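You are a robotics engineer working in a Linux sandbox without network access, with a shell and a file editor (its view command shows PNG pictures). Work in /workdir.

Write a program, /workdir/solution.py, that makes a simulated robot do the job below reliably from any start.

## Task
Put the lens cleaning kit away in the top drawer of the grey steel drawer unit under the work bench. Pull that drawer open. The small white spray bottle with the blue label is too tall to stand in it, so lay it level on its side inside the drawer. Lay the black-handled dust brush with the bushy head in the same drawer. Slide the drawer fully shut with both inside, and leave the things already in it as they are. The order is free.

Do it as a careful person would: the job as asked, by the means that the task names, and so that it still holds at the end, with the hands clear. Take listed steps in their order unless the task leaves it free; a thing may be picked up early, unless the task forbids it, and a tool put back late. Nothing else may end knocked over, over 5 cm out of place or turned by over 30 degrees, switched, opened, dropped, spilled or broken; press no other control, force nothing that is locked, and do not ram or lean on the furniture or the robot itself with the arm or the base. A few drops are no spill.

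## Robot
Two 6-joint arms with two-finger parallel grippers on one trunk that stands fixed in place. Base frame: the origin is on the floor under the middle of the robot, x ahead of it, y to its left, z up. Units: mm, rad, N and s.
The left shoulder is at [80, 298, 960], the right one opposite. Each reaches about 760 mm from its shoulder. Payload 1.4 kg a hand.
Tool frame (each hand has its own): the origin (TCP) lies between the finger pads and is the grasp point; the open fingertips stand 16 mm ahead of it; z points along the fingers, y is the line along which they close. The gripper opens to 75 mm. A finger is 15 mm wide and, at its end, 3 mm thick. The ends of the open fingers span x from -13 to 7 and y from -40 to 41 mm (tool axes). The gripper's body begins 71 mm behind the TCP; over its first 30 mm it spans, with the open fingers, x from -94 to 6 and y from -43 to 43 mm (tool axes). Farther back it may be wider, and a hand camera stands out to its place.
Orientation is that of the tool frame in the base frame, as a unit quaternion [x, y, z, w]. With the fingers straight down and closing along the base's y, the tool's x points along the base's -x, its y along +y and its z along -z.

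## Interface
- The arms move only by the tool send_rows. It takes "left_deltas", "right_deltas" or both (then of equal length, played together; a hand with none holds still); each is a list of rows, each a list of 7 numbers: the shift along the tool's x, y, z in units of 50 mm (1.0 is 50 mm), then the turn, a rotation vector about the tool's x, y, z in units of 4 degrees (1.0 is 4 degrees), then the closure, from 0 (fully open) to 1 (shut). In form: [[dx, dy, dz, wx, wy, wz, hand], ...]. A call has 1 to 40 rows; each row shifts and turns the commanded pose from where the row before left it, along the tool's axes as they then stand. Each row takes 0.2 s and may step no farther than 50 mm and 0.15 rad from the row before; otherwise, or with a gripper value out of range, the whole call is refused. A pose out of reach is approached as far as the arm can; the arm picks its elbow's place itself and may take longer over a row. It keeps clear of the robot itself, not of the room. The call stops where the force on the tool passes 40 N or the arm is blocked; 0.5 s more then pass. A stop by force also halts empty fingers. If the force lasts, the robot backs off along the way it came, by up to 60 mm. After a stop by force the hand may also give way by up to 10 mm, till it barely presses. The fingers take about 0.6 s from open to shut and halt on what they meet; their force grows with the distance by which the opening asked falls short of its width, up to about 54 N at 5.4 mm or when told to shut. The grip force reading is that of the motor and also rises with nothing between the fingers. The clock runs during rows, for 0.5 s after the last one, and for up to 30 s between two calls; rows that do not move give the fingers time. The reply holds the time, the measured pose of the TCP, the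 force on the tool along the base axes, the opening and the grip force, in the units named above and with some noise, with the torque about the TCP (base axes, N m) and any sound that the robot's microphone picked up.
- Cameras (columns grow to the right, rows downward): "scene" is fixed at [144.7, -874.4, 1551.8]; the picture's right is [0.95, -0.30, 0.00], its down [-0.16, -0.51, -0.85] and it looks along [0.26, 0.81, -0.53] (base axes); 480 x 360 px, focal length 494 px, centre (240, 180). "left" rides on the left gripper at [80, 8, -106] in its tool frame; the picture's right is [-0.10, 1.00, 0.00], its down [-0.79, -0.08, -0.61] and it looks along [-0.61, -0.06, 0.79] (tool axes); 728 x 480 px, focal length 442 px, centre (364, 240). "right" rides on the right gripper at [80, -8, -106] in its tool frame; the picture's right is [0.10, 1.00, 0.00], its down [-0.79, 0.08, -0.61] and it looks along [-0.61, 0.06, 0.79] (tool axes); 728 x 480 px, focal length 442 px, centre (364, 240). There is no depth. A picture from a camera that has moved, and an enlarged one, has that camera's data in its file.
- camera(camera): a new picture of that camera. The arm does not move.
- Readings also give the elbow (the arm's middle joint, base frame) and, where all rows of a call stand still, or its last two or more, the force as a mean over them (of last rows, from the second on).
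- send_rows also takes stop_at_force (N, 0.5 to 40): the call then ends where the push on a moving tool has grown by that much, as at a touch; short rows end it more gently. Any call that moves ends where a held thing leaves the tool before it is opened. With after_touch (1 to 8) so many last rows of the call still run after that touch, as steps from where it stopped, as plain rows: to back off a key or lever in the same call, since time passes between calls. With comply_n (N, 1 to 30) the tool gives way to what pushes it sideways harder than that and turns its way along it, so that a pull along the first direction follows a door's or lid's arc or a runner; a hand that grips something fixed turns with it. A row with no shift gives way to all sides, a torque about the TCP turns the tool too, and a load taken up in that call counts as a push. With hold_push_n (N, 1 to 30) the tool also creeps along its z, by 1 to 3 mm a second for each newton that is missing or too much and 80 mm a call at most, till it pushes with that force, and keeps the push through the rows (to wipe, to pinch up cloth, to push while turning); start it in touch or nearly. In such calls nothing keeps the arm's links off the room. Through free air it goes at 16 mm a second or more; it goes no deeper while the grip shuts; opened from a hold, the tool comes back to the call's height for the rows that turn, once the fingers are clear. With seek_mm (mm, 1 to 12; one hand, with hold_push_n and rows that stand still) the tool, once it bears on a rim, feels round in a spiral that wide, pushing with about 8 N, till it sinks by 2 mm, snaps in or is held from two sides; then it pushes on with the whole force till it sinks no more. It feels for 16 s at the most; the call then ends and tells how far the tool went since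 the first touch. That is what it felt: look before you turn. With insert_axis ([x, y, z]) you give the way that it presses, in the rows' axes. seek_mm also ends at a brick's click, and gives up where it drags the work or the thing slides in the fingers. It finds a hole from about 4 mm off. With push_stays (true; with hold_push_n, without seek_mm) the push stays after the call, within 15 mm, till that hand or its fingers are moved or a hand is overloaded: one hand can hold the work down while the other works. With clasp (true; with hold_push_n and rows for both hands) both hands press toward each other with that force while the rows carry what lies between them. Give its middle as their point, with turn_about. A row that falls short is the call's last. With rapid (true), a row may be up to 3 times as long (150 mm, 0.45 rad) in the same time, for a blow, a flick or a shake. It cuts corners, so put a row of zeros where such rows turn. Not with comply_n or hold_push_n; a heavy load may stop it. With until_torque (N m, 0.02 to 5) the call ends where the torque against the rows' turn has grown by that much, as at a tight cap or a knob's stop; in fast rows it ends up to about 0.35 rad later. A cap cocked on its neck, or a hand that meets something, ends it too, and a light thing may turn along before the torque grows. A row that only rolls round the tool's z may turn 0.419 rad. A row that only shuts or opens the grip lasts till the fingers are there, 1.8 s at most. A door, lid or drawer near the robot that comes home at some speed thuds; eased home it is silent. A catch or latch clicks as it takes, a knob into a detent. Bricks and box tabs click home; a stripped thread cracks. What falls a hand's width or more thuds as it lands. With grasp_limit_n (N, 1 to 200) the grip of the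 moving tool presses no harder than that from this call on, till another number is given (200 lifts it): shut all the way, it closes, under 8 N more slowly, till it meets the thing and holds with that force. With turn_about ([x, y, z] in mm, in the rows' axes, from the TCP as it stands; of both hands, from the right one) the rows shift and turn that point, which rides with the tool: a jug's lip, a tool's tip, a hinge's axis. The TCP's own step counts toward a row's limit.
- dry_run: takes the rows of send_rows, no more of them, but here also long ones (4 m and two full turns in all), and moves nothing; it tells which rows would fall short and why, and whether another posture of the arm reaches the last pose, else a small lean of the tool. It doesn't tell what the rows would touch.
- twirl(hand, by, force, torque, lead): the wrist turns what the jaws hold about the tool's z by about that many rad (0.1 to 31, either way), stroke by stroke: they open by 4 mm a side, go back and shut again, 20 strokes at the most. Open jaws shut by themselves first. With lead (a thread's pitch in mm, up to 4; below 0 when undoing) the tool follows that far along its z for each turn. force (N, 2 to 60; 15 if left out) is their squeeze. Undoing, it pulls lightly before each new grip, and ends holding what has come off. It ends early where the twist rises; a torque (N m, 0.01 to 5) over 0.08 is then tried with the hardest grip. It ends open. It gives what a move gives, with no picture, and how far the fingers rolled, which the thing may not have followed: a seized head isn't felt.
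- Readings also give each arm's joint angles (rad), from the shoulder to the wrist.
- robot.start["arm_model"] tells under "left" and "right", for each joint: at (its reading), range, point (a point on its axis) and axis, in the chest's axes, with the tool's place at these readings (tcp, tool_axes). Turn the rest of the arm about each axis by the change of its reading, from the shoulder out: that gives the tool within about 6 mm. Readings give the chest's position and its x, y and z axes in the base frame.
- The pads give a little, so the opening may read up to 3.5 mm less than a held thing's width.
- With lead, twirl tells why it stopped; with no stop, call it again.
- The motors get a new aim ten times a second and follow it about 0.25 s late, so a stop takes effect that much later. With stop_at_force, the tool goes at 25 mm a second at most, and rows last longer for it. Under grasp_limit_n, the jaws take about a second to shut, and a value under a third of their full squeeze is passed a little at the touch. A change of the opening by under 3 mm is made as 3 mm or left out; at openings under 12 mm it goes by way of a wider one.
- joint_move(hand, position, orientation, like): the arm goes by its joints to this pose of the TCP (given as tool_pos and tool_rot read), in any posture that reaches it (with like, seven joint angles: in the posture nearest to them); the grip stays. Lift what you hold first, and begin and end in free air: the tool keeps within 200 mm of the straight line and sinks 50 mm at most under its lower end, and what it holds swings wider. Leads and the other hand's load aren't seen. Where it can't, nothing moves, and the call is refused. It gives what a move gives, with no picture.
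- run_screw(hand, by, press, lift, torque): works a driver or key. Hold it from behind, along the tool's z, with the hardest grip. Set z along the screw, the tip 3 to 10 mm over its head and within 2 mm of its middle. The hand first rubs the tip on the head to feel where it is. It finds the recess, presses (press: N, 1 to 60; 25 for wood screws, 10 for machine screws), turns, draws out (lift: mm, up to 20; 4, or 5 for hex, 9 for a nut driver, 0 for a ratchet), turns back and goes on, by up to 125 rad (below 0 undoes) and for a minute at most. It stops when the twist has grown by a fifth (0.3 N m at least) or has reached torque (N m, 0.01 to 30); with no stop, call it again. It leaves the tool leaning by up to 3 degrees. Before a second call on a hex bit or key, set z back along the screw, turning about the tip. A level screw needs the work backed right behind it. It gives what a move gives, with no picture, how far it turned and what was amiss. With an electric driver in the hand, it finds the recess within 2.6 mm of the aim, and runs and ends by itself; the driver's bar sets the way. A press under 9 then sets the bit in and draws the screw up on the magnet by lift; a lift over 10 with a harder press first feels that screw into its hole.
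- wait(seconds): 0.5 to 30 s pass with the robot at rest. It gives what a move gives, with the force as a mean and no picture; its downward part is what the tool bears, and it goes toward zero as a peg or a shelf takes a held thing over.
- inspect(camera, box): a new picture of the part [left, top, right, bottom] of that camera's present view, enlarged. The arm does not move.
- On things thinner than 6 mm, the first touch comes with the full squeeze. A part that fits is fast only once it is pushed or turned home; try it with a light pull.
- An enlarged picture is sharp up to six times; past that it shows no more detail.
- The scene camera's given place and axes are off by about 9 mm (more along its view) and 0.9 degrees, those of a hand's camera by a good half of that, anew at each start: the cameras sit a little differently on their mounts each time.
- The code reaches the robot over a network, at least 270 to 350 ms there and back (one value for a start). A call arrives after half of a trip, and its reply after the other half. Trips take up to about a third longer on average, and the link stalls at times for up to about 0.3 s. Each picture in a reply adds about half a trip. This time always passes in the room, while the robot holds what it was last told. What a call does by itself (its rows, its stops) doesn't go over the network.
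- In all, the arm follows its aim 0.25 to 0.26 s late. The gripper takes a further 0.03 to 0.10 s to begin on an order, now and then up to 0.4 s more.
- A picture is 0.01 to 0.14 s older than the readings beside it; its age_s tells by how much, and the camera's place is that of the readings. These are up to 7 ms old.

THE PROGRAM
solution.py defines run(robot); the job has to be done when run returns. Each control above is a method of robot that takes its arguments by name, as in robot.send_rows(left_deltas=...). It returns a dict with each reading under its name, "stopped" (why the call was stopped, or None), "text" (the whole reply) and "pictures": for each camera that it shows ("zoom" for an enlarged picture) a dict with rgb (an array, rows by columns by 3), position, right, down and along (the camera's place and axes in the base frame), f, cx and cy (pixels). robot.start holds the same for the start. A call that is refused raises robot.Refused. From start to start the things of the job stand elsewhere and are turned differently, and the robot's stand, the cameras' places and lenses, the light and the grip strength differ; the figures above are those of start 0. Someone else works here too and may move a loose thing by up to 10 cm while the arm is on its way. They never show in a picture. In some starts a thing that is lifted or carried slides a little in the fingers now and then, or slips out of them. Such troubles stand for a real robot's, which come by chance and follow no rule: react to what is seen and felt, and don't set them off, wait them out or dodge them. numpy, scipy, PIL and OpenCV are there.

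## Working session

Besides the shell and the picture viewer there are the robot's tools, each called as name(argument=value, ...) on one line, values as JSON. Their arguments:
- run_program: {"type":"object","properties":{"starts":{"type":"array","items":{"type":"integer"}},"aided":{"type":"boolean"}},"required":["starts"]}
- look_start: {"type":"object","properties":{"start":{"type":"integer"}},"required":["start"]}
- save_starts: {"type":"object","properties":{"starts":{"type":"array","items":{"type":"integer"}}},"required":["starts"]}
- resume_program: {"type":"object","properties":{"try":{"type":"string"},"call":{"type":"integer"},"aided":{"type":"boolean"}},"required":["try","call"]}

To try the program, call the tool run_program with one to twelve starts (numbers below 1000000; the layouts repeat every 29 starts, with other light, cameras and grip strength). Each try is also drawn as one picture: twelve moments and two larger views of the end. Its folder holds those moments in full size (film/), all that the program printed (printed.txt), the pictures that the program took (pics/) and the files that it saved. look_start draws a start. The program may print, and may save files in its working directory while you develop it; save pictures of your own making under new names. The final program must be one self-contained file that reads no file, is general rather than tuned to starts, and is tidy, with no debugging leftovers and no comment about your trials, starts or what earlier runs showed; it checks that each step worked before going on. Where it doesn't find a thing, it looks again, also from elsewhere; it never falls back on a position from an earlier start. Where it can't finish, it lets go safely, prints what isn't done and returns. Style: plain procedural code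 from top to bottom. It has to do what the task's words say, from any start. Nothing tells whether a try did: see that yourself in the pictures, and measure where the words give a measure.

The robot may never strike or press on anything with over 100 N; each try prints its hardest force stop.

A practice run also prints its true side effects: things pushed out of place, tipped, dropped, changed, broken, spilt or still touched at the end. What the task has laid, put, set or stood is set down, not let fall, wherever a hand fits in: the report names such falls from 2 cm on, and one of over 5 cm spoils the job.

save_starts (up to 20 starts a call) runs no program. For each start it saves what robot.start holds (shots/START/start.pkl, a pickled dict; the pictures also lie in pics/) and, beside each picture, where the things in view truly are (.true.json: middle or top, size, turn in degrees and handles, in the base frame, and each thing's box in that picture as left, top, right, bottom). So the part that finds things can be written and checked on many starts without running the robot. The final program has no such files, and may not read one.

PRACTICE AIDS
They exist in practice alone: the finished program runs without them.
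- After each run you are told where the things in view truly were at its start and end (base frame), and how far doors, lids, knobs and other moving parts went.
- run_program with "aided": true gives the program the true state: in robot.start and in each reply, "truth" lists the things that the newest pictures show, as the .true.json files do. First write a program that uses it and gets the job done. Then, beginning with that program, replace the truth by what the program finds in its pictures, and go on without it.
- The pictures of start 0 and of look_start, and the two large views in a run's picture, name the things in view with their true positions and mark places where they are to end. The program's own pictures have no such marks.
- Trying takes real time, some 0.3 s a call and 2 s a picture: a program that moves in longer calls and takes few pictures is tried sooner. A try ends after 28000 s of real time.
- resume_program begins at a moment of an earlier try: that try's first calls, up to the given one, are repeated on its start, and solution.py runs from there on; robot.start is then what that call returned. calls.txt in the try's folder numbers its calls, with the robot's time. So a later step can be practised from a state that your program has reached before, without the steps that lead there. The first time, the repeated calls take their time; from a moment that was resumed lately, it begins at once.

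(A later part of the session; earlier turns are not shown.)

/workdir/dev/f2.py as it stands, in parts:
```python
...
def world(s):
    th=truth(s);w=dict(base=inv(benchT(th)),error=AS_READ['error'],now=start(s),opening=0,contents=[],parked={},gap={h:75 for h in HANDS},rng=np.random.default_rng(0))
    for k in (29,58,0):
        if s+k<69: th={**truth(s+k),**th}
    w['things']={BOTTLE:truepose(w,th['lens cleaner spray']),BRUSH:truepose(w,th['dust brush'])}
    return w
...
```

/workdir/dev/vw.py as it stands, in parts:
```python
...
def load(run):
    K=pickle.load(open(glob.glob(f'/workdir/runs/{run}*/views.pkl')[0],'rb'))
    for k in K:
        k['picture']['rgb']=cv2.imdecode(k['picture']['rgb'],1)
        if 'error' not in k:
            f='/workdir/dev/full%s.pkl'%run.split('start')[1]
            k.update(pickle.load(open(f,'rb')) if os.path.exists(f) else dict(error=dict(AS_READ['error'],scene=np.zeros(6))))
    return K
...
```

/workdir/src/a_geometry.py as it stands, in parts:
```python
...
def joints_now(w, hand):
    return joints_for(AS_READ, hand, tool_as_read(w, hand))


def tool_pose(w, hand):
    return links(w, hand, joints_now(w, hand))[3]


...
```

```bash
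cd /workdir && cut -c1-230 runs/012_start1/log.txt; echo; cut -c1-230 runs/012_start5/log.txt | grep -v creep
```

```text
0s found left F [ 0.2  0.8 -0.8] w 75.1
    stand error [-3.1 -1.9] 0.3 error [  0.1  -0.2  -0.1  -2.7  -0.   -2.3 -10.8   3.4  -1.2] [ 0.1 -0.  -0.  -1.7  0.2 -1.7 -4.8 -0.5 -2.1]
      view 0 left top dr [208.9  -0.8 560. ] 0.0 lens c [139.3   2.  801. ] 0 dust b [ 111.7 -166.8  756. ] 0
9s calibrated left 1 [0, 0, 3, 2] F [ 0.2 -1.5  1.6] w 75.1
      view 1 left top dr [208.9  -1.6 560. ] 0.0 lens c [139.3   1.3 801. ] 0 dust b [ 111.3 -167.4  756. ] 0
18s calibrated left 2 [0, 0, 3, 2, 2] F [-5.7 -3.4  1.9] w 75.1
      view 2 left top dr [209.1  -2.1 560. ] 0.0 lens c [139.5   0.8 801. ] 0 dust b [ 111.5 -167.9  756. ] 0
22s calibrated left 3 [0, 0, 5, 2, 1, 4] F [ 3.1  2.8 -3.2] w 75.1
      view 3 left top dr [209.3  -2.  560. ] 0.0 lens c [139.6   0.9 801. ] 0 dust b [ 111.7 -167.9  756. ] 0
33s calibrated left 4 [0, 0, 4, 3, 2, 6, 4] F [ 2.  -0.7  1.6] w 75.1
      view 4 right top dr [209.2  -1.8 560. ] 0.0 lens c [139.6   1.1 801. ] 0 dust b [ 111.7 -167.7  756. ] 0
43s calibrated right 1 [0, 1, 4, 3, 2, 6, 4, 1] F [0.5 1.2 2.1] w 75.1
      view 5 right top dr [209.2  -2.2 560. ] 0.0 lens c [139.6   0.7 801. ] 0 dust b [ 111.6 -168.1  756. ] 0
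48s calibrated right 2 [0, 3, 4, 3, 2, 6, 4, 5, 7] F [-2.6 -6.7  0.3] w 75.1
      view 6 right top dr [209.   -3.6 560. ] 0.0 lens c [139.3  -0.5 801. ] 0 dust b [ 110.9 -169.2  756. ] 0
62s calibrated right 3 [0, 5, 4, 2, 2, 6, 5, 4, 21, 21] F [-0.  -0.7  1.7] w 75.1
      view 7 right top dr [209.7  -3.9 560. ] 0.0 lens c [140.   -0.7 801. ] 0 dust b [ 111.5 -169.4  756. ] 0
68s calibrated right 4 [0, 6, 4, 3, 2, 6, 4, 2, 27, 22, 9] F [ 3.  -3.3 -5.3] w 75.1
68s found right F [ 3.  -3.3 -5.3] w 75.1
    stand error [-2.9 -3.4] 0.0 error [ 0.1 -0.5  0.2 -2.6 -0.6 -2.5 -7.7  4.4 -1.5] [-0.5 -0.3  0.4 -1.3  0.8 -3.  -2.2  3.6 -0.9]
      view 8 right top dr [209.2  -3.4 560. ] 0.0 lens c [139.5  -0.3 801. ] 0 dust b [ 111.1 -169.   756. ] 0
80s survey right 0.3 ['spray bottle', 'dust brush'] F [-0.5  2.2  1.3] w 75.1
80s stroke right 10 [ -2.   0. 595.] [-171.4    0.   595. ] F [-0.5  2.2  1.3] w 75.1
98s gripped right [ 2.3 -0.2  2.3] F [-0.2  0.9  0.5] w 9.5
102s moved right [10.7  2.4 -0.2] F [ 4.7  3.4 -0.4] w 9.5
105s eased right 170.4 F [0.7 2.5 0.4] w 9.5
109s stroke left 22 [-127.4    0.   629. ] [-277.    0.  629.] F [-0.2  0.8  0.5] w 75.1
137s gripped left [ 0.7 -1.1 -0.3] F [ 3.2 -2.2  0.8] w 20.0
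141s moved left [15.1 -1.7 -1.1] F [ 5.8  0.3 -0.7] w 19.6
143s eased left 318.7 F [-2.2  3.1 -0.1] w 19.6
      view 9 left top dr [-103.4   -3.4  560. ] 312.6 lens c [139.5  -0.3 801. ] 0 dust b [ 111.1 -169.   756. ] 0
      view 10 right top dr [-103.4   -3.4  560. ] 312.6 lens c [139.5  -0.3 801. ] 0 dust b [ 111.1 -169.   756. ] 0
160s floor right 2 98.3 148.7876 F [ 0.5 -2.7  0.2] w 75.1
160s plan right spray bottle 8.5 tilt -32.0 lean 0.0 off 0.0 F [ 0.5 -2.7  0.2] w 75.1
      view 11 right top dr [-103.4   -3.4  560. ] 312.6 lens c [139.5  -0.3 801. ] 0 dust b [ 111.1 -169.   756. ] 0
173s again right spray bottle 100 100 F [-5.4 -2.5  0.5] w 75.1
173s closed in right [0. 0. 0.] F [-5.4 -2.5  0.5] w 75.1
185s gripped right [-0.8 -1.5 -7.9] F [5.9 4.1 0.2] w 39.2
190s berth right 23.1 [-179.7  -30.   563. ] -67.5 F [ 9.7  5.3 -3.7] w 39.2
196s TROUBLE left the right arm was stopped: stopped in row 21 (right hand): the held thing left the tool; the commanded pose is now the measured one F [ 1.   0.7 -0.3] w 74.7 stopped in row 21 (right hand): the held thing left th
208s   creep right 2.9 0.1 F [-5.1 -2.6  2.4] w 0.0
209s   creep right 3.7 2.3 F [6.5 4.5 0.3] w 0.0
210s   creep right 7.3 1.7 F [0.3 0.3 2.6] w 0.0
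212s   creep right 14.0 -2.0 F [-3.5 -3.   1.4] w 0.0
213s   creep right 15.8 -0.8 F [-7.9 -5.6  2.3] w 0.0
214s   creep right 21.6 -3.6 F [-1.2 -1.2  1.2] w 0.0
215s   creep right 23.6 -2.6 F [-5.8 -3.   0.5] w 0.0
216s   creep right 27.5 -3.5 F [-5.1 -3.3  1.8] w 0.0
217s   creep right 30.3 -3.3 F [-8.  -4.4  2. ] w 0.0
218s   creep right 34.5 -4.5 F [-5.6 -3.9  2.3] w 0.0
219s   creep right 35.5 -2.5 F [-8.1 -3.7  1.7] w 0.0
220s   creep right 35.6 0.4 F [-3.  -1.4  2.3] w 0.0
221s   creep right 43.9 -4.9 F [-13.3  -8.1   4. ] w 0.0
      view 12 right top dr [-103.4   -3.4  560. ] 312.6 lens c [227.1 -51.9 760. ] 90 dust b [ 111.1 -169.   756. ] 0
233s survey right 0.1 ['dust brush'] F [-5.2 -4.9 -4.3] w 75.1
      view 13 left top dr [-103.4   -3.4  560. ] 312.6 lens c [227.1 -51.9 760. ] 90 dust b [ 111.1 -169.   756. ] 0
240s survey left 0.0 ['dust brush'] F [-2.4  2.  -0.3] w 74.7
      view 14 left top dr [-103.4   -3.4  560. ] 312.6 lens c [227.1 -51.9 760. ] 90 dust b [ 111.1 -169.   756. ] 0
244s survey left 0.5 ['dust brush'] F [-6.5  0.5 -3. ] w 74.7
      view 15 left top dr [-103.4   -3.4  560. ] 312.6 lens c [227.1 -51.9 760. ] 90 dust b [ 111.1 -169.   756. ] 0
248s survey left 0.2 ['dust brush'] F [ 5.2 -0.1  2.8] w 74.7
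      view 16 right top dr [-103.4   -3.4  560. ] 312.6 lens c [227.1 -51.9 760. ] 90 dust b [ 111.1 -169.   756. ] 0
257s survey right 0.1 ['dust brush'] F [3.1 5.9 2.4] w 75.1
      view 17 right top dr [-103.4   -3.4  560. ] 312.6 lens c [227.1 -51.9 760. ] 90 dust b [ 111.1 -169.   756. ] 0
260s survey right 0.0 ['dust brush'] F [-1.3 -6.4 -0.5] w 75.1
      view 18 right top dr [-103.4   -3.4  560. ] 312.6 lens c [227.1 -51.9 760. ] 90 dust b [ 111.1 -169.   756. ] 0
264s survey right 0.5 ['dust brush'] F [ 1.  -7.5 -1.1] w 75.1
      view 19 right top dr [-103.4   -3.4  560. ] 312.6 lens c [227.1 -51.9 760. ] 90 dust b [ 111.1 -169.   756. ] 0
269s survey right 0.2 ['dust brush'] F [4.2 0.1 2.3] w 75.1
      view 20 left top dr [-103.4   -3.4  560. ] 312.6 lens c [227.1 -51.9 760. ] 90 dust b [ 111.1 -169.   756. ] 0
275s survey left 0.1 ['dust brush'] F [4.4 0.7 1.9] w 74.7
      view 21 left top dr [-103.4   -3.4  560. ] 312.6 lens c [227.1 -51.9 760. ] 90 dust b [ 111.1 -169.   756. ] 0
280s survey left 0.0 ['dust brush'] F [-1.5 -1.2  3.6] w 74.7
      view 22 right top dr [-103.4   -3.4  560. ] 312.6 lens c [227.1 -51.9 760. ] 90 dust b [ 111.1 -169.   756. ] 0
285s survey right 0.5 ['dust brush'] F [-5.2 -7.7 -5.4] w 75.1
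      view 23 right top dr [-103.4   -3.4  560. ] 312.6 lens c [227.1 -51.9 760. ] 90 dust b [ 111.1 -169.   756. ] 0
295s survey right 0.2 ['dust brush'] F [ 2.1 -3.8 -0.9] w 75.1

0s found left F [ 0.5 -0.4  0.2] w 74.9
    stand error [ 3.3 -3.5] -0.3 error [ 0.1  0.4  0.3  3.3  1.3 -1.8 15.3 -1.  -6. ] [  0.1  -0.1  -0.   -1.8  -0.7  -0.6 -10.4   0.9  -1.6]
      view 0 left top dr [216.1  -4.8 560. ] 0.0 lens c [  3.7  55.7 801. ] 0 dust b [ 166.1 -145.8  756. ] 0
9s calibrated left 1 [0, 0, 15, 9] F [ 3.7 -1.3  1.5] w 74.9
      view 1 left top dr [213.3  -3.7 560. ] 0.0 lens c [  0.9  56.5 801. ] 0 dust b [ 163.5 -144.8  756. ] 0
20s calibrated left 2 [0, 0, 20, 11, 3] F [-0.3 -1.5  0.8] w 74.9
      view 2 left top dr [213.1  -4.3 560. ] 0.0 lens c [  0.7  56.1 801. ] 0 dust b [ 163.2 -145.4  756. ] 0
29s calibrated left 3 [0, 0, 26, 17, 3, 3] F [ 0.2 -3.8  4.2] w 74.9
      view 3 left top dr [214.6  -3.9 560. ] 0.0 lens c [  2.2  56.5 801. ] 0 dust b [ 164.7 -144.9  756. ] 0
38s calibrated left 4 [0, 0, 26, 17, 3, 3, 0] F [ 0.8  1.1 -4.7] w 74.9
      view 4 right top dr [214.6  -3.7 560. ] 0.0 lens c [  2.2  56.6 801. ] 0 dust b [ 164.7 -144.8  756. ] 0
54s calibrated right 1 [0, 3, 26, 17, 3, 3, 0, 2] F [ 0.9 -0.2  0.8] w 74.9
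      view 5 right top dr [214.9  -2.3 560. ] 0.0 lens c [  2.4  57.8 801. ] 0 dust b [ 165.2 -143.5  756. ] 0
59s calibrated right 2 [0, 1, 26, 17, 3, 3, 0, 5, 3] F [ 4.   1.9 -0.7] w 74.9
      view 6 right top dr [214.4  -2.4 560. ] 0.0 lens c [  1.9  57.6 801. ] 0 dust b [ 164.8 -143.6  756. ] 0
64s calibrated right 3 [0, 2, 26, 17, 3, 3, 0, 6, 2, 4] F [-12.2  -5.8  -1.7] w 74.9
      view 7 right top dr [213.9  -1.9 560. ] 0.0 lens c [  1.3  58.  801. ] 0 dust b [ 164.3 -143.1  756. ] 0
70s calibrated right 4 [0, 2, 26, 17, 3, 3, 0, 6, 2, 4, 1] F [-0.3  1.6  1.1] w 74.9
70s found right F [-0.3  1.6  1.1] w 74.9
    stand error [ 1.1 -1.2] -0.2 error [-0.2  0.5  0.8  2.5  1.1 -1.7 15.   0.7 -0.1] [ 0.5 -0.4  0.1 -1.4 -0.5 -0.4 -7.5 -0.7 -1.3]
      view 8 left top dr [213.8  -1.9 560. ] 0.0 lens c [  1.3  58.  801. ] 0 dust b [ 164.3 -143.1  756. ] 0
82s survey left 0.2 ['spray bottle', 'dust brush'] F [ 0.2 -4.8  0.6] w 74.9
82s stroke left 10 [ -2.   0. 595.] [-190.2    0.   595. ] F [ 0.2 -4.8  0.6] w 74.9
106s stroke left 10 [ -2.   0. 595.] [-190.2    0.   595. ] F [ 3.5 -3.6 -5.8] w 39.9
113s gripped left [-0.1  0.  -1.2] F [-2.7  2.3  4. ] w 9.9
118s moved left [11.  -1.9  0.8] F [ 5.1 -1.8  1. ] w 9.9
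121s eased left 184.8 F [-0.2 -3.  -0.3] w 9.9
128s stroke left 22 [-141.8    0.   629. ] [-277.    0.  629.] F [ 1.6 -0.5 -3. ] w 39.9 left hand out of reach, approached as far as the arm can: row 1 (row 1: the arm would meet the robot's body; short by 6.0 mm and 0.017 rad)
153s gripped left [ 8.6 -2.3 -0.8] F [0.4 1.9 3. ] w 17.2
156s moved left [4.2 1.2 1.8] F [ 4.  -1.2  0.4] w 16.8
159s eased left 283.6 F [-5.3  4.8 16. ] w 17.2
164s stroke left 22 [-240.6    0.   629. ] [-277.    0.  629.] F [ 5.4 -6.2 -5.9] w 60.4
195s stroke left 22 [-240.6    0.   629. ] [-277.    0.  629.] F [-1.9  3.1  1. ] w 14.2 stopped in row 4 (left hand): the force on the tool passed its limit at 42 N (the readings are from after the stop); the commanded pose is no
213s stroke left 22 [-240.6    0.   629. ] [-277.    0.  629.] F [ 0.3 -2.4 -2.5] w 59.7
      view 9 left top dr [ -8.   -1.4 560. ] 221.4 lens c [  1.3  58.  801. ] 0 dust b [ 164.3 -143.1  756. ] 0
      view 10 right top dr [ -8.   -1.4 560. ] 221.4 lens c [  1.3  58.  801. ] 0 dust b [ 164.3 -143.1  756. ] 0
237s floor right 2 99.7 132.0 F [ 0.7 -0.1  0.6] w 74.9
237s plan right spray bottle 10.9 tilt -20.0 lean 0.0 off 0.0 F [ 0.7 -0.1  0.6] w 74.9
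      view 11 right top dr [ -8.   -1.4 560. ] 221.4 lens c [  1.3  58.  801. ] 0 dust b [ 164.3 -143.1  756. ] 0
255s again right spray bottle 100 100 F [ 1.5 -0.6  2.6] w 74.9
255s closed in right [0. 0. 0.] F [ 1.5 -0.6  2.6] w 74.9
263s gripped right [ 0.5  0.6 -0.1] F [-3.5 -2.   1.5] w 38.9
267s berth right 20.2 [-144.6   70.   563. ] -67.5 F [ 9.   3.8 -4.7] w 38.9
      view 12 right top dr [ -8.   -1.4 560. ] 221.4 lens c [-146.8   64.   655. ] 89 dust b [ 164.3 -143.1  756. ] 0
282s in hand right 0 0 [ 0.  0.  0.  0.  0. -0.] F [-0.5 -2.  -1.8] w 38.9
294s touched right 1.5 F [-2.8 -3.8  8.5] w 38.9
      view 13 right top dr [-37.1  -1.9 560. ] 250.4 lens c [-145.7   64.9  563. ] 90 dust b [ 164.3 -143.1  756. ] 0
302s again right spray bottle 100 100 F [ 0.8 -0.2 -0.5] w 74.9
302s plan right dust brush -21.5 tilt -12.0 lean 42.0 off 8.2 F [ 0.8 -0.2 -0.5] w 74.9
      view 14 right top dr [-37.1  -1.9 560. ] 250.4 lens c [-145.7   64.9  563. ] 90 dust b [ 164.3 -143.1  756. ] 0
315s again right dust brush 100 100 F [-9.2 -1.1  2.7] w 74.9
315s closed in right [0. 0. 0.] F [-9.2 -1.1  2.7] w 74.9
321s touched right 4.6 F [-3.4 -1.8  3.4] w 55.1
325s gripped right [ 3.5 -1.   5.2] F [-6.1 -0.9  2.2] w 13.5
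329s berth right 12.0 [-164.6  -90.   553. ] 90.0 F [12.2  1.1 -3.7] w 13.5
      view 15 right top dr [-37.1  -1.9 560. ] 250.4 lens c [-145.7   64.9  563. ] 90 dust b [-164.2  -88.1  661. ] 48
344s in hand right 0 0 [ 0.  0.  0.  0. -0.  0.] F [-1.4 -1.1  1.3] w 13.2
354s touched right 21.1 F [-4.  -3.8 13.2] w 13.2
354s TROUBLE left the dust brush didn't get down to the drawer's floor F [ 0.9  0.2 -1.9] w 74.9
      view 16 right top dr [-37.1  -1.9 560. ] 250.6 lens c [-145.7   64.9  563. ] 90 dust b [ 178.5 -141.3  756. ] 0
396s survey right 0.0 ['spray bottle', 'dust brush'] F [ 5.8 -1.4 -0.8] w 74.6
396s plan right dust brush -25.2 tilt -24.0 lean 42.0 off 8.2 F [ 5.8 -1.4 -0.8] w 74.6
      view 17 right top dr [-37.1  -1.9 560. ] 250.6 lens c [-145.7   64.9  563. ] 90 dust b [142.5 -70.9 755. ] 18
402s again right dust brush 0 0 F [-6.9 -0.6  1.6] w 74.6
      view 18 right top dr [-37.1  -1.9 560. ] 250.6 lens c [-145.7   64.9  563. ] 90 dust b [142.5 -70.9 755. ] 18
406s survey right 0.0 ['spray bottle', 'dust brush'] F [ 1.1  0.3 -0.5] w 74.6
406s plan right dust brush -6.2 tilt -45.0 lean -28.0 off -0.0 F [ 1.1  0.3 -0.5] w 74.6
      view 19 right top dr [-37.1  -1.9 560. ] 250.6 lens c [-145.7   64.9  563. ] 90 dust b [142.5 -70.9 755. ] 18
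414s again right dust brush 100 100 F [-0.6 -0.   2.2] w 74.6
414s closed in right [0. 0. 0.] F [-0.6 -0.   2.2] w 74.6
428s touched right 3.4 F [-14.1  -5.3   5. ] w 53.8
431s gripped right [3.5 2.  4.1] F [-3.8 -1.1  2.1] w 13.2
436s berth right 8.2 [-164.6  -10.   553. ] -67.5 F [ 9.9  2.2 -3.7] w 13.2
      view 20 right top dr [-37.1  -1.9 560. ] 250.6 lens c [-145.7   64.9  563. ] 90 dust b [-157.4  -10.4  663. ] 30
451s in hand right 0 0 [ 0.  0.  0. -0. -0.  0.] F [-3.4 -1.8  2.8] w 13.2
460s touched right 5.8 F [-5.  -1.7  8.2] w 13.2
      view 21 right top dr [-37.1  -1.9 560. ] 250.7 lens c [-145.7   64.9  563. ] 90 dust b [-158.3  -10.3  558. ] 36
468s again right dust brush 100 100 F [ 3.7  1.  -2.6] w 74.9
      view 22 right top dr [-37.1  -1.9 560. ] 250.7 lens c [-145.7   64.9  563. ] 90 dust b [-158.3  -10.3  558. ] 36
473s again right spray bottle 100 100 F [-4.5 -4.8  1.3] w 74.9
473s again right dust brush 100 100 F [-4.5 -4.8  1.3] w 74.9
473s stroke left 22 [-240.6    0.   629. ] [-108.3    0.   629. ] F [ 0.1  0.3 -2. ] w 74.9
515s stroke left 22 [-240.6    0.   629. ] [-108.3    0.   629. ] F [ 3.8 -4.4 -4.5] w 60.1
528s stroke left 22 [-240.6    0.   629. ] [-108.3    0.   629. ] F [ 3.6 -5.9 -4.1] w 60.1
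541s stroke left 22 [-240.6    0.   629. ] [-108.3    0.   629. ] F [ 2.9 -3.9 -3.2] w 60.4
554s stroke left 22 [-240.6    0.   629. ] [-108.3    0.   629. ] F [ 2.5 -3.1 -2.9] w 60.1
566s stroke left 22 [-240.6    0.   629. ] [-108.3    0.   629. ] F [ 3.4 -5.5 -5.2] w 60.1
579s stroke left 22 [-240.6    0.   629. ] [-108.3    0.   629. ] F [ 3.4 -5.  -4.7] w 60.1
```

View /workdir/runs/012_start1/film.png

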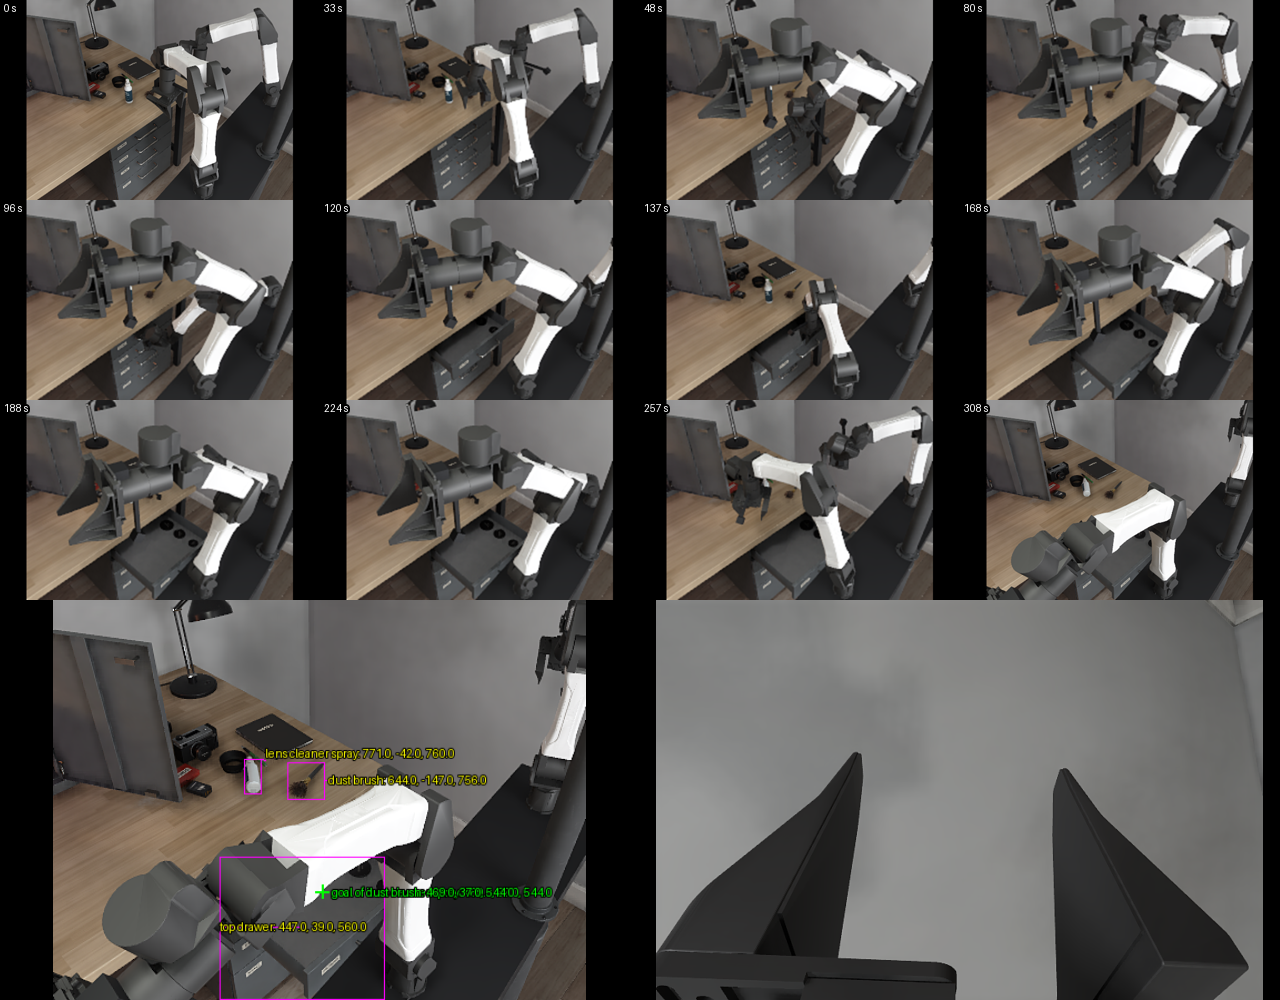

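View /workdir/runs/012_start5/film.png

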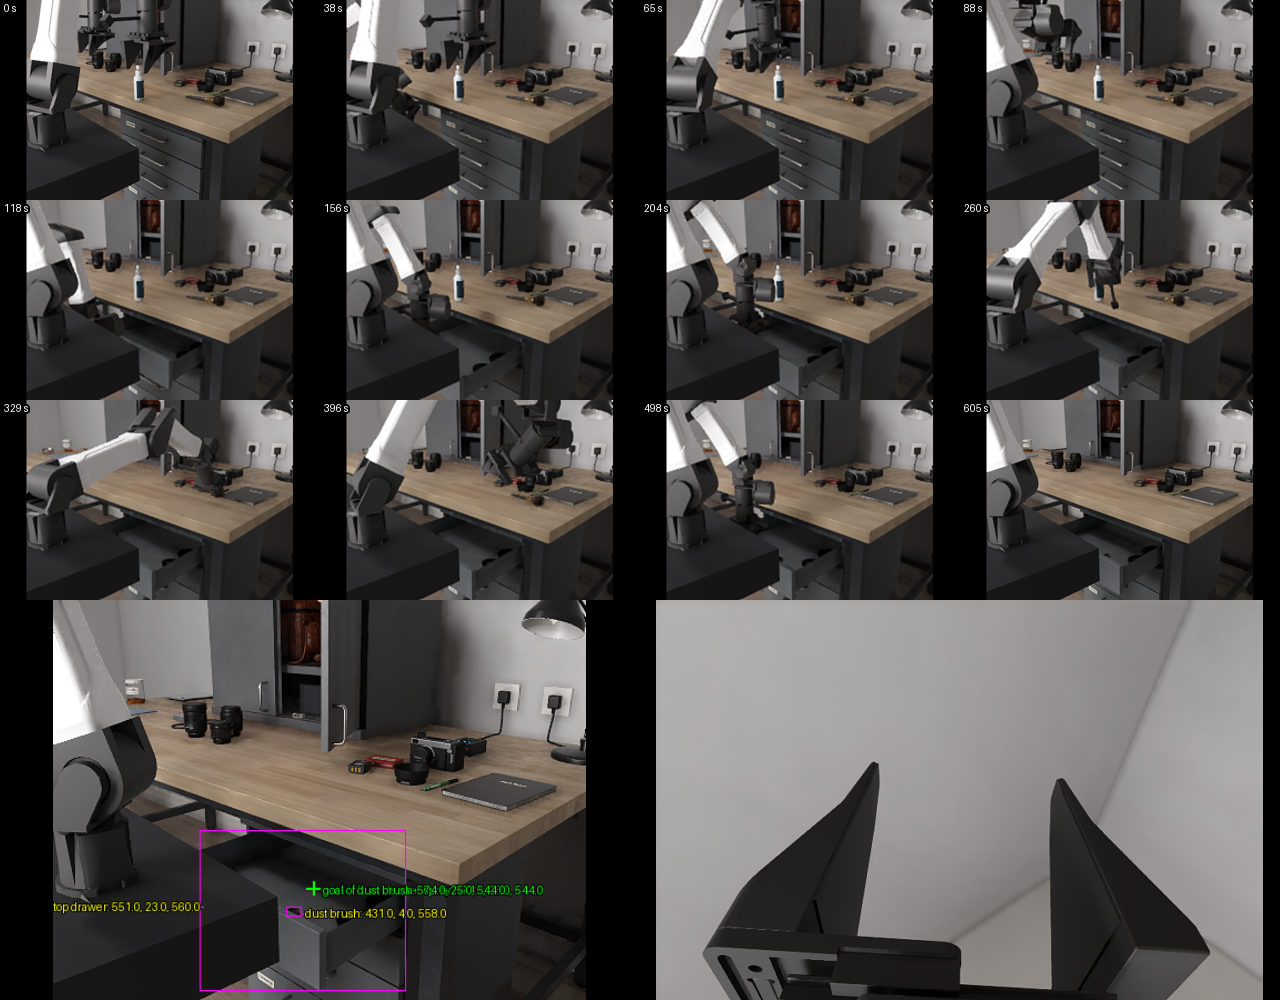

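```bash
cd /workdir && cat dev/f2.py | head -40; cat > dev/cl.py <<'EOF'
from f2 import *
run=sys.argv[1];t0,t1=float(sys.argv[2]),float(sys.argv[3])
C=pickle.load(open(glob.glob(f'/workdir/runs/{run}*/calls.pkl')[0],'rb'));w=pickle.load(open(glob.glob(f'/workdir/runs/{run}*/world.pkl')[0],'rb'))
for i,(a,r) in enumerate(C):
    if not t0<=r['time_s']<=t1 or not a: continue
    h='left' if 'left_deltas' in a else 'right';w['now']=r;T=tool_pose(w,h)
    ex=[l[:150] for l in r['text'].split('\n') if re.search('sound|heard|stopped|short|click|thud|left the',l)]
    print(i,f"{r['time_s']:.1f}",h[0],len(a[h+'_deltas']),'cl%.2f'%a[h+'_deltas'][-1][6],T[:3,3],'z',T[:3,2]*10,'y',T[:3,1]*10,'F',w['base'][:3,:3]@r[h+'_wrist_force'],'w',r[h+'_grip_width'],'q',joints_now(w,h)*10,*ex)
EOF
cd dev && python3 cl.py 012_start5 82 215; python3 cl.py 012_start1 183 200
```

```text
import sys,time,types;from util import *
for f in('a_geometry','b_edges','c_bench','c_things','d_motion','e_looking','f_steps'): exec(open(f'/workdir/src/{f}.py').read())
FIT=[]
def log_fit(w,name,pose,clear,share): FIT.append((pose,clear,share))
def log(*a): pass
def log_view(*a): pass
def truepose(w,t):
    c=apply(w['base'],[t['centre']])[0];yaw=t['yaw']*DEG+np.arctan2(w['base'][1,0],w['base'][0,0])
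    if 'spray' in t['name']: return frame(c[0],c[1],BENCH_TOP+BOTTLE_FOOT,0,-np.pi/2)
    return frame(c[0],c[1],BENCH_TOP+10,yaw)
def world(s):
    th=truth(s);w=dict(base=inv(benchT(th)),error=AS_READ['error'],now=start(s),opening=0,contents=[],parked={},gap={h:75 for h in HANDS},rng=np.random.default_rng(0))
    for k in (29,58,0):
        if s+k<69: th={**truth(s+k),**th}
    w['things']={BOTTLE:truepose(w,th['lens cleaner spray']),BRUSH:truepose(w,th['dust brush'])}
    return w
def strokes(w,goal):
    out=''
    for _ in range(3):
        if abs(w['opening']-goal)<25: break
        try: hand,hold,way=plan_stroke(w,goal)
        except Trouble: out+='X';break
        w['opening']+=way[0][0,3]-way[-1][0,3];out+=f"{hand[0]}{hold[1]}>{w['opening']:.0f} "
    return out
def one(s):
    w=world(s);t0=time.time();out=f'{s} '+strokes(w,320);o=w['opening']
    c=floor_points(w);tk=(np.min([norm(c[...,:2]-(u-o,-150),axis=-1) for u in(115,215,315)],0)<35).astype(np.uint8)
    w['floor']=CELL*cv2.distanceTransform(np.pad(1-tk[1:-1,1:-1],1),cv2.DIST_L2,5)
    for name in(BOTTLE,BRUSH):
        t1=time.time();room,hand,grip=plan_transfer(w,name)
        if hand is None: out+=' | NONE';continue
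        a,tool=best_take(w,hand,name,grip);b,berth=best_berth(w,hand,name,grip)
        out+=f' | {hand[0]} {a:.0f} {b:.0f} +{grip[0,3]:.0f} gz {np.degrees(np.arcsin(grip[0,2])):.0f} gx{grip[0,0]:.0f} lean {np.degrees(np.arcsin(tool[2,1])):.0f} mis {np.degrees(np.arcsin(tool[:3,1]@w["things"][name][:3,0])):.0f} berth {berth[:2,3]} {np.degrees(np.arctan2(berth[1,0],berth[0,0])):.0f}'
        w['things'][name]=berth
    return out+' | '+strokes(w,0)+f' {time.time()-t0:.0f}s'
if __name__=='__main__':
    from multiprocessing import Pool
    for x in Pool(2).map(one,eval(sys.argv[1])): print(x)Traceback (most recent call last):
  File "/workdir/dev/cl.py", line 7, in <module>
    ex=[l[:150] for l in r['text'].split('\n') if re.search('sound|heard|stopped|short|click|thud|left the',l)]
                                                  ^^
NameError: name 're' is not defined. Did you mean: 'r'? Or did you forget to import 're'?
Traceback (most recent call last):
  File "/workdir/dev/cl.py", line 7, in <module>
    ex=[l[:150] for l in r['text'].split('\n') if re.search('sound|heard|stopped|short|click|thud|left the',l)]
                                                  ^^
NameError: name 're' is not defined. Did you mean: 'r'? Or did you forget to import 're'?
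```

```bash
cd /workdir/dev && sed -i 's/^from f2 import \*/from f2 import *\nimport re/' cl.py && python3 cl.py 012_start5 82 200; python3 cl.py 012_start1 183 200
```

```text
13 88.0 r 22 cl0.00 [-301.  -554.5 1347.4] z [ 6.4 -7.7 -0.1] y [ 7.7  6.4 -0. ] F [ 1.5  1.3 -4.4] w 74.9 q [-8.  -3.  13.1  6.   0.   0. ]
14 97.1 l 39 cl0.47 [-46.    4.3 609.8] z [ 8.6  0.1 -5. ] y [ 5.  -0.2  8.6] F [ 1.7 -1.  -2.4] w 39.9 q [-8.5 15.1 14.  -6.3  7.6 10.1]
15 98.1 l 1 cl0.47 [-41.6   1.7 615.4] z [ 8.7  0.  -5. ] y [ 5.  -0.   8.7] F [-0.8  0.8 -1.4] w 39.9 q [-8.4 15.  14.  -6.3  7.5 10.1]
16 99.8 l 4 cl0.47 [ -8.6 -12.2 622.6] z [ 8.8  0.4 -4.7] y [ 4.7 -0.2  8.8] F [-15.7   5.2  13. ] w 39.9 q [-8.1 15.8 11.8 -5.2  7.8 10.7]
17 101.5 l 3 cl0.47 [-12.5  -1.5 620.6] z [ 8.9  1.1 -4.3] y [ 4.4 -0.6  8.9] F [ 0.2 -0.2 -0.3] w 39.9 q [-8.2 16.1 11.5 -5.   8.6 10.9] stopped in row 3 (left hand): the force on the tool passed its limit at 40 N (the readings are from after the stop); the commanded pose is now the mea
18 102.5 l 1 cl0.47 [-11.8  -7.6 617.6] z [ 8.9  0.7 -4.5] y [ 4.5 -0.5  8.9] F [-0.4  0.9  1.3] w 39.9 q [-8.2 16.1 11.5 -5.1  8.3 10.9]
19 104.1 l 3 cl0.47 [-11.8  -7.7 617.6] z [ 8.9  0.7 -4.5] y [ 4.5 -0.5  8.9] F [-1.4  1.2  1.9] w 39.9 q [-8.2 16.1 11.5 -5.1  8.3 10.9]
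20 105.7 l 4 cl0.47 [-50.6  -8.7 632.1] z [ 8.9  0.6 -4.6] y [ 4.6 -0.6  8.8] F [ 3.5 -3.6 -5.8] w 39.9 q [-8.9 14.9 13.6 -5.5  8.5 10.2]
21 107.8 l 4 cl0.47 [-38.   -9.  617.8] z [ 8.6 -0.4 -5. ] y [5.  0.1 8.6] F [-0.7 -0.   1.1] w 39.9 q [-8.4 14.9 14.  -6.5  7.1 10.2]
22 108.9 l 1 cl0.47 [-39.7  -2.4 617.2] z [ 8.7 -0.2 -5. ] y [5.  0.2 8.7] F [ 0.2 -1.6 -2.1] w 39.9 q [-8.4 14.9 14.1 -6.4  7.3 10. ]
23 110.6 l 4 cl0.47 [ -1.6   0.1 601. ] z [ 8.7  0.  -4.9] y [4.9 0.1 8.7] F [-3.9  3.5  5.7] w 39.9 q [-7.8 16.2 11.8 -5.7  7.1 10.6]
24 111.7 l 1 cl0.47 [ -2.1   0.8 594.6] z [ 8.7  0.1 -5. ] y [5.  0.  8.7] F [-4.2  3.9  5.1] w 39.9 q [-7.7 16.4 11.6 -5.6  7.1 10.6]
25 113.3 l 3 cl1.00 [ -2.1   0.  593.8] z [ 8.6  0.  -5. ] y [5.  0.1 8.6] F [-2.7  2.3  4. ] w 9.9 q [-7.7 16.4 11.6 -5.6  7.  10.6]
26 118.4 l 21 cl1.00 [-179.3   -1.9  594.7] z [ 6.7 -0.  -7.5] y [7.5 0.2 6.7] F [ 5.1 -1.8  1. ] w 9.9 q [-10.6  13.2  16.5  -2.5   6.3   5.6]
27 119.7 l 2 cl1.00 [-190.2   -1.5  594.8] z [ 6.7 -0.  -7.4] y [7.4 0.2 6.7] F [ 3.2 -2.3  0.2] w 9.9 q [-10.8  13.2  16.7  -2.5   6.4   5.3]
28 120.8 l 1 cl1.00 [-186.9    0.   595.6] z [ 6.8 -0.3 -7.3] y [7.3 0.2 6.8] F [-0.2 -3.  -0.3] w 9.9 q [-10.7  13.1  17.1  -3.3   6.4   5.6]
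29 121.9 l 1 cl1.00 [-186.7    0.9  595.3] z [ 6.8 -0.6 -7.3] y [7.3 0.2 6.8] F [-2.2 -3.9  1.2] w 9.9 q [-10.7  13.   17.5  -3.9   6.3   5.8]
30 123.5 l 3 cl0.47 [-186.4    0.1  593.7] z [ 6.7 -0.7 -7.4] y [7.4 0.2 6.7] F [ 0.8 -2.1 -1.7] w 39.9 q [-10.7  13.   17.5  -4.    6.1   5.9]
31 125.2 l 4 cl0.47 [-207.9    0.7  616.9] z [ 6.7 -0.9 -7.4] y [7.4 0.1 6.7] F [ 0.9 -1.9 -3.4] w 39.9 q [-11.1  12.   18.6  -3.9   6.1   5.5] left hand out of reach, approached as far as the arm can: row 4 (row 4: the arm would meet the robot's body; short by 8.0 mm and 0.0 rad)
32 126.3 l 2 cl0.47 [-209.     2.2  617.2] z [ 6.6 -0.8 -7.4] y [7.5 0.1 6.7] F [ 1.4 -0.7 -3. ] w 39.9 q [-11.2  12.   18.6  -3.9   6.1   5.5] left hand out of reach, approached as far as the arm can: row 1 (row 1: the arm would meet the robot's body; short by 6.0 mm and 0.0 rad)
33 127.3 l 2 cl0.47 [-209.     2.3  617.2] z [ 6.6 -0.8 -7.4] y [7.5 0.1 6.7] F [ 0.8 -1.3 -2.4] w 39.9 q [-11.2  12.   18.6  -3.9   6.1   5.5] left hand out of reach, approached as far as the arm can: row 1 (row 1: the arm would meet the robot's body; short by 6.0 mm and 0.017 rad)
34 128.4 l 2 cl0.47 [-209.     2.3  617.2] z [ 6.6 -0.8 -7.4] y [7.5 0.1 6.7] F [ 1.6 -0.5 -3. ] w 39.9 q [-11.2  12.   18.6  -3.9   6.1   5.5] left hand out of reach, approached as far as the arm can: row 1 (row 1: the arm would meet the robot's body; short by 6.0 mm and 0.017 rad)
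35 138.9 l 40 cl0.20 [-119.6   -8.4  819.8] z [ 4.1 -3.  -8.6] y [ 8.5 -2.1  4.8] F [-5.3  6.9  2.1] w 59.7 q [-8.1  5.6 18.5  1.5  1.1 10.3]
36 145.2 l 27 cl0.20 [-106.9  -17.1  645.5] z [ -0.2  -0.8 -10. ] y [10.  -0.8 -0.1] F [-2.5  1.3  2.1] w 59.7 q [-7.2 13.7  9.3  7.4 -0.8  8.7]
37 146.6 l 3 cl0.20 [-143.8    6.1  662.9] z [ -0.2   0.2 -10. ] y [10.  -0.  -0.2] F [ 4.3 -4.3 -2.1] w 59.7 q [-7.6 12.3 11.7  7.  -0.2  7.5]
38 147.7 l 1 cl0.20 [-142.     1.5  671.8] z [ -0.1   0.1 -10. ] y [10.   0.  -0.1] F [ 3.9 -2.7 -2.8] w 59.7 q [-7.7 12.1 11.7  7.1 -0.2  7.4]
39 149.4 l 4 cl0.20 [-138.6   -4.6  641.4] z [  0.2  -0.2 -10. ] y [10.  -0.   0.2] F [-2.1  2.5  1.2] w 59.7 q [-7.7 12.8 11.5  6.2 -0.1  7.4]
40 150.6 l 2 cl0.20 [-141.1   -0.8  628.5] z [  0.1  -0.  -10. ] y [10.   0.   0.1] F [-4.8  5.8  3.3] w 59.7 q [-7.7 13.2 11.3  6.2 -0.2  7.4]
41 152.6 l 3 cl1.00 [-133.1   -2.3  628.2] z [  0.3  -0.1 -10. ] y [10.   0.1  0.3] F [0.4 1.9 3. ] w 17.2 q [-7.6 13.2 11.2  6.  -0.   7.4]
42 156.2 l 14 cl1.00 [-264.2   -1.1  630. ] z [ -0.   0. -10.] y [10.  0. -0.] F [ 4.  -1.2  0.4] w 16.8 q [-10.   11.2  16.    3.6  -0.2   5.1]
43 157.3 l 1 cl1.00 [-268.    -0.9  630.1] z [ -0.    0.1 -10. ] y [10.  0. -0.] F [ 4.8 -0.   1.9] w 16.8 q [-10.1  11.2  16.1   3.6  -0.2   5. ]
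44 158.6 l 2 cl1.00 [-232.    -0.3  627. ] z [ -0.    0.1 -10. ] y [10.  -0.1 -0. ] F [-5.3  4.8 16. ] w 17.2 q [-9.3 11.7 15.   4.2 -0.2  5.8]
45 159.7 l 1 cl1.00 [-195.4   -1.8  626. ] z [ -0.1   0.  -10. ] y [10.  -0.1 -0.1] F [-4.8  4.8 14.6] w 17.2 q [-8.6 12.3 13.5  5.  -0.2  6.6]
46 161.6 l 3 cl0.20 [-195.2   -9.7  599. ] z [ -0.2  -0.5 -10. ] y [10.  -0.8 -0.2] F [-0.2 -0.8  0.8] w 60.4 q [-8.6 12.9 13.4  4.1 -0.7  7.3]
47 163.2 l 4 cl0.20 [-197.1   -4.2  633.5] z [ -0.3  -0.5 -10. ] y [10.  -0.9 -0.2] F [ 2.3 -2.5 -2.5] w 60.4 q [-8.6 11.8 14.2  4.5 -0.7  7.4]
48 164.3 l 1 cl0.20 [-194.8   -5.7  643.9] z [ -0.2  -0.5 -10. ] y [10.  -0.8 -0.2] F [ 5.4 -6.2 -5.9] w 60.4 q [-8.5 11.5 14.2  4.7 -0.7  7.4]
49 173.4 l 40 cl0.20 [-187.9  -80.   712.7] z [ 1.3 -2.9 -9.5] y [ 9.8 -0.7  1.6] F [-3.3  3.5  2.1] w 60.4 q [-9.3  9.5 15.1  2.8 -0.6  6.7]
50 175.2 l 4 cl0.20 [-206.    -6.8  645.4] z [ -0.2  -0.7 -10. ] y [10.  -0.8 -0.1] F [-3.8  5.8  4.6] w 60.4 q [-8.7 11.2 15.   4.1 -0.8  7.2]
51 176.7 l 3 cl0.20 [-241.3    3.3  665.3] z [ -0.1   0.1 -10. ] y [10.  -0.1 -0.1] F [ 3.1 -4.9 -3.2] w 60.4 q [-9.4 10.4 15.9  4.6 -0.3  5.7]
52 177.7 l 1 cl0.20 [-241.8    3.6  672.4] z [ -0.1   0.1 -10. ] y [10.   0.  -0.1] F [ 0.3  1.4 -1. ] w 60.4 q [-9.5 10.2 15.9  4.8 -0.2  5.6]
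53 178.8 l 1 cl0.20 [-241.8    1.4  674. ] z [ -0.    0.1 -10. ] y [10.  0. -0.] F [ 1.3 -1.9 -1.9] w 60.4 q [-9.5 10.2 15.9  4.8 -0.2  5.6]
54 180.4 l 4 cl0.20 [-238.3   -5.4  639.1] z [  0.1  -0.1 -10. ] y [10.   0.   0.1] F [-3.8  6.9  4.2] w 60.4 q [-9.5 11.2 15.5  4.  -0.2  5.6]
55 181.5 l 1 cl0.20 [-239.5   -2.1  629.3] z [  0.1  -0.1 -10. ] y [10.   0.   0.1] F [-1.5  2.5  2.3] w 60.4 q [-9.5 11.4 15.5  3.8 -0.2  5.6]
56 183.3 l 3 cl1.00 [-238.9   -2.8  629.3] z [  0.1  -0.1 -10. ] y [10.  -0.   0.1] F [-0.5  2.2  1.8] w 0.0 q [-9.5 11.4 15.4  3.8 -0.2  5.6]
57 184.6 l 2 cl1.00 [-213.1   -8.3  604.9] z [ -0.3  -0.6 -10. ] y [10.  -0.8 -0.3] F [-3.7  1.9  5.1] w 0.0 q [-8.9 12.5 14.3  3.8 -0.8  7. ]
58 190.9 l 3 cl0.20 [-185.5   -9.4  606.4] z [ 1.  -0.5 -9.9] y [ 9.9 -0.3  1. ] F [-3.8  1.5  1.4] w 13.5 q [-8.8 12.5 14.1  3.2  0.4  6.7]
59 193.1 l 4 cl0.20 [-185.2   -8.6  610.3] z [ 1.2 -0.8 -9.9] y [ 9.9 -0.5  1.3] F [ -2.    1.6 -16.4] w 14.5 q [-8.8 12.1 15.   2.3  0.4  6.9]
60 194.8 l 4 cl0.20 [-174.9   -9.3  610.2] z [ 1.9 -0.8 -9.8] y [ 9.8 -0.2  1.9] F [-1.9  3.1  1. ] w 14.2 q [-8.8 12.1 15.   1.9  0.9  6.6] stopped in row 4 (left hand): the force on the tool passed its limit at 42 N (the readings are from after the stop); the commanded pose is now the mea
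49 185.3 r 3 cl1.00 [138.7  -1.8 796.1] z [ 7.3  4.2 -5.3] y [-5.   8.7 -0. ] F [5.9 4.1 0.2] w 39.2 q [ 4.8 13.5  6.8  1.2 -0.5  0.8]
50 186.3 r 1 cl1.00 [138.3  -1.8 795.8] z [ 7.3  4.2 -5.3] y [-5.   8.7 -0. ] F [1.1 0.5 0. ] w 39.2 q [ 4.8 13.5  6.8  1.2 -0.5  0.8]
51 188.2 r 5 cl1.00 [130.9  -6.7 798.8] z [ 7.1  4.  -5.8] y [-5.   8.7 -0. ] F [ 1.5  1.9 -3.3] w 39.2 q [ 4.8 13.4  6.6  2.2 -0.5  0.8]
52 190.0 r 5 cl1.00 [137.3  -2.6 834.4] z [ 7.3  4.2 -5.3] y [-5.   8.7 -0. ] F [ 9.7  5.3 -3.7] w 39.2 q [ 4.8 12.8  6.7  2.  -0.5  0.8]
53 195.6 r 40 cl1.00 [106.8   3.4 890.7] z [ 8.   1.2 -5.8] y [4.4 5.5 7.1] F [-1.5 -0.8 -0.1] w 19.4 q [ 5.3 10.4  9.4  2.9 -4.  14.2] stopped in row 21 (right hand): the held thing left the tool; the commanded pose is now the measured one
```

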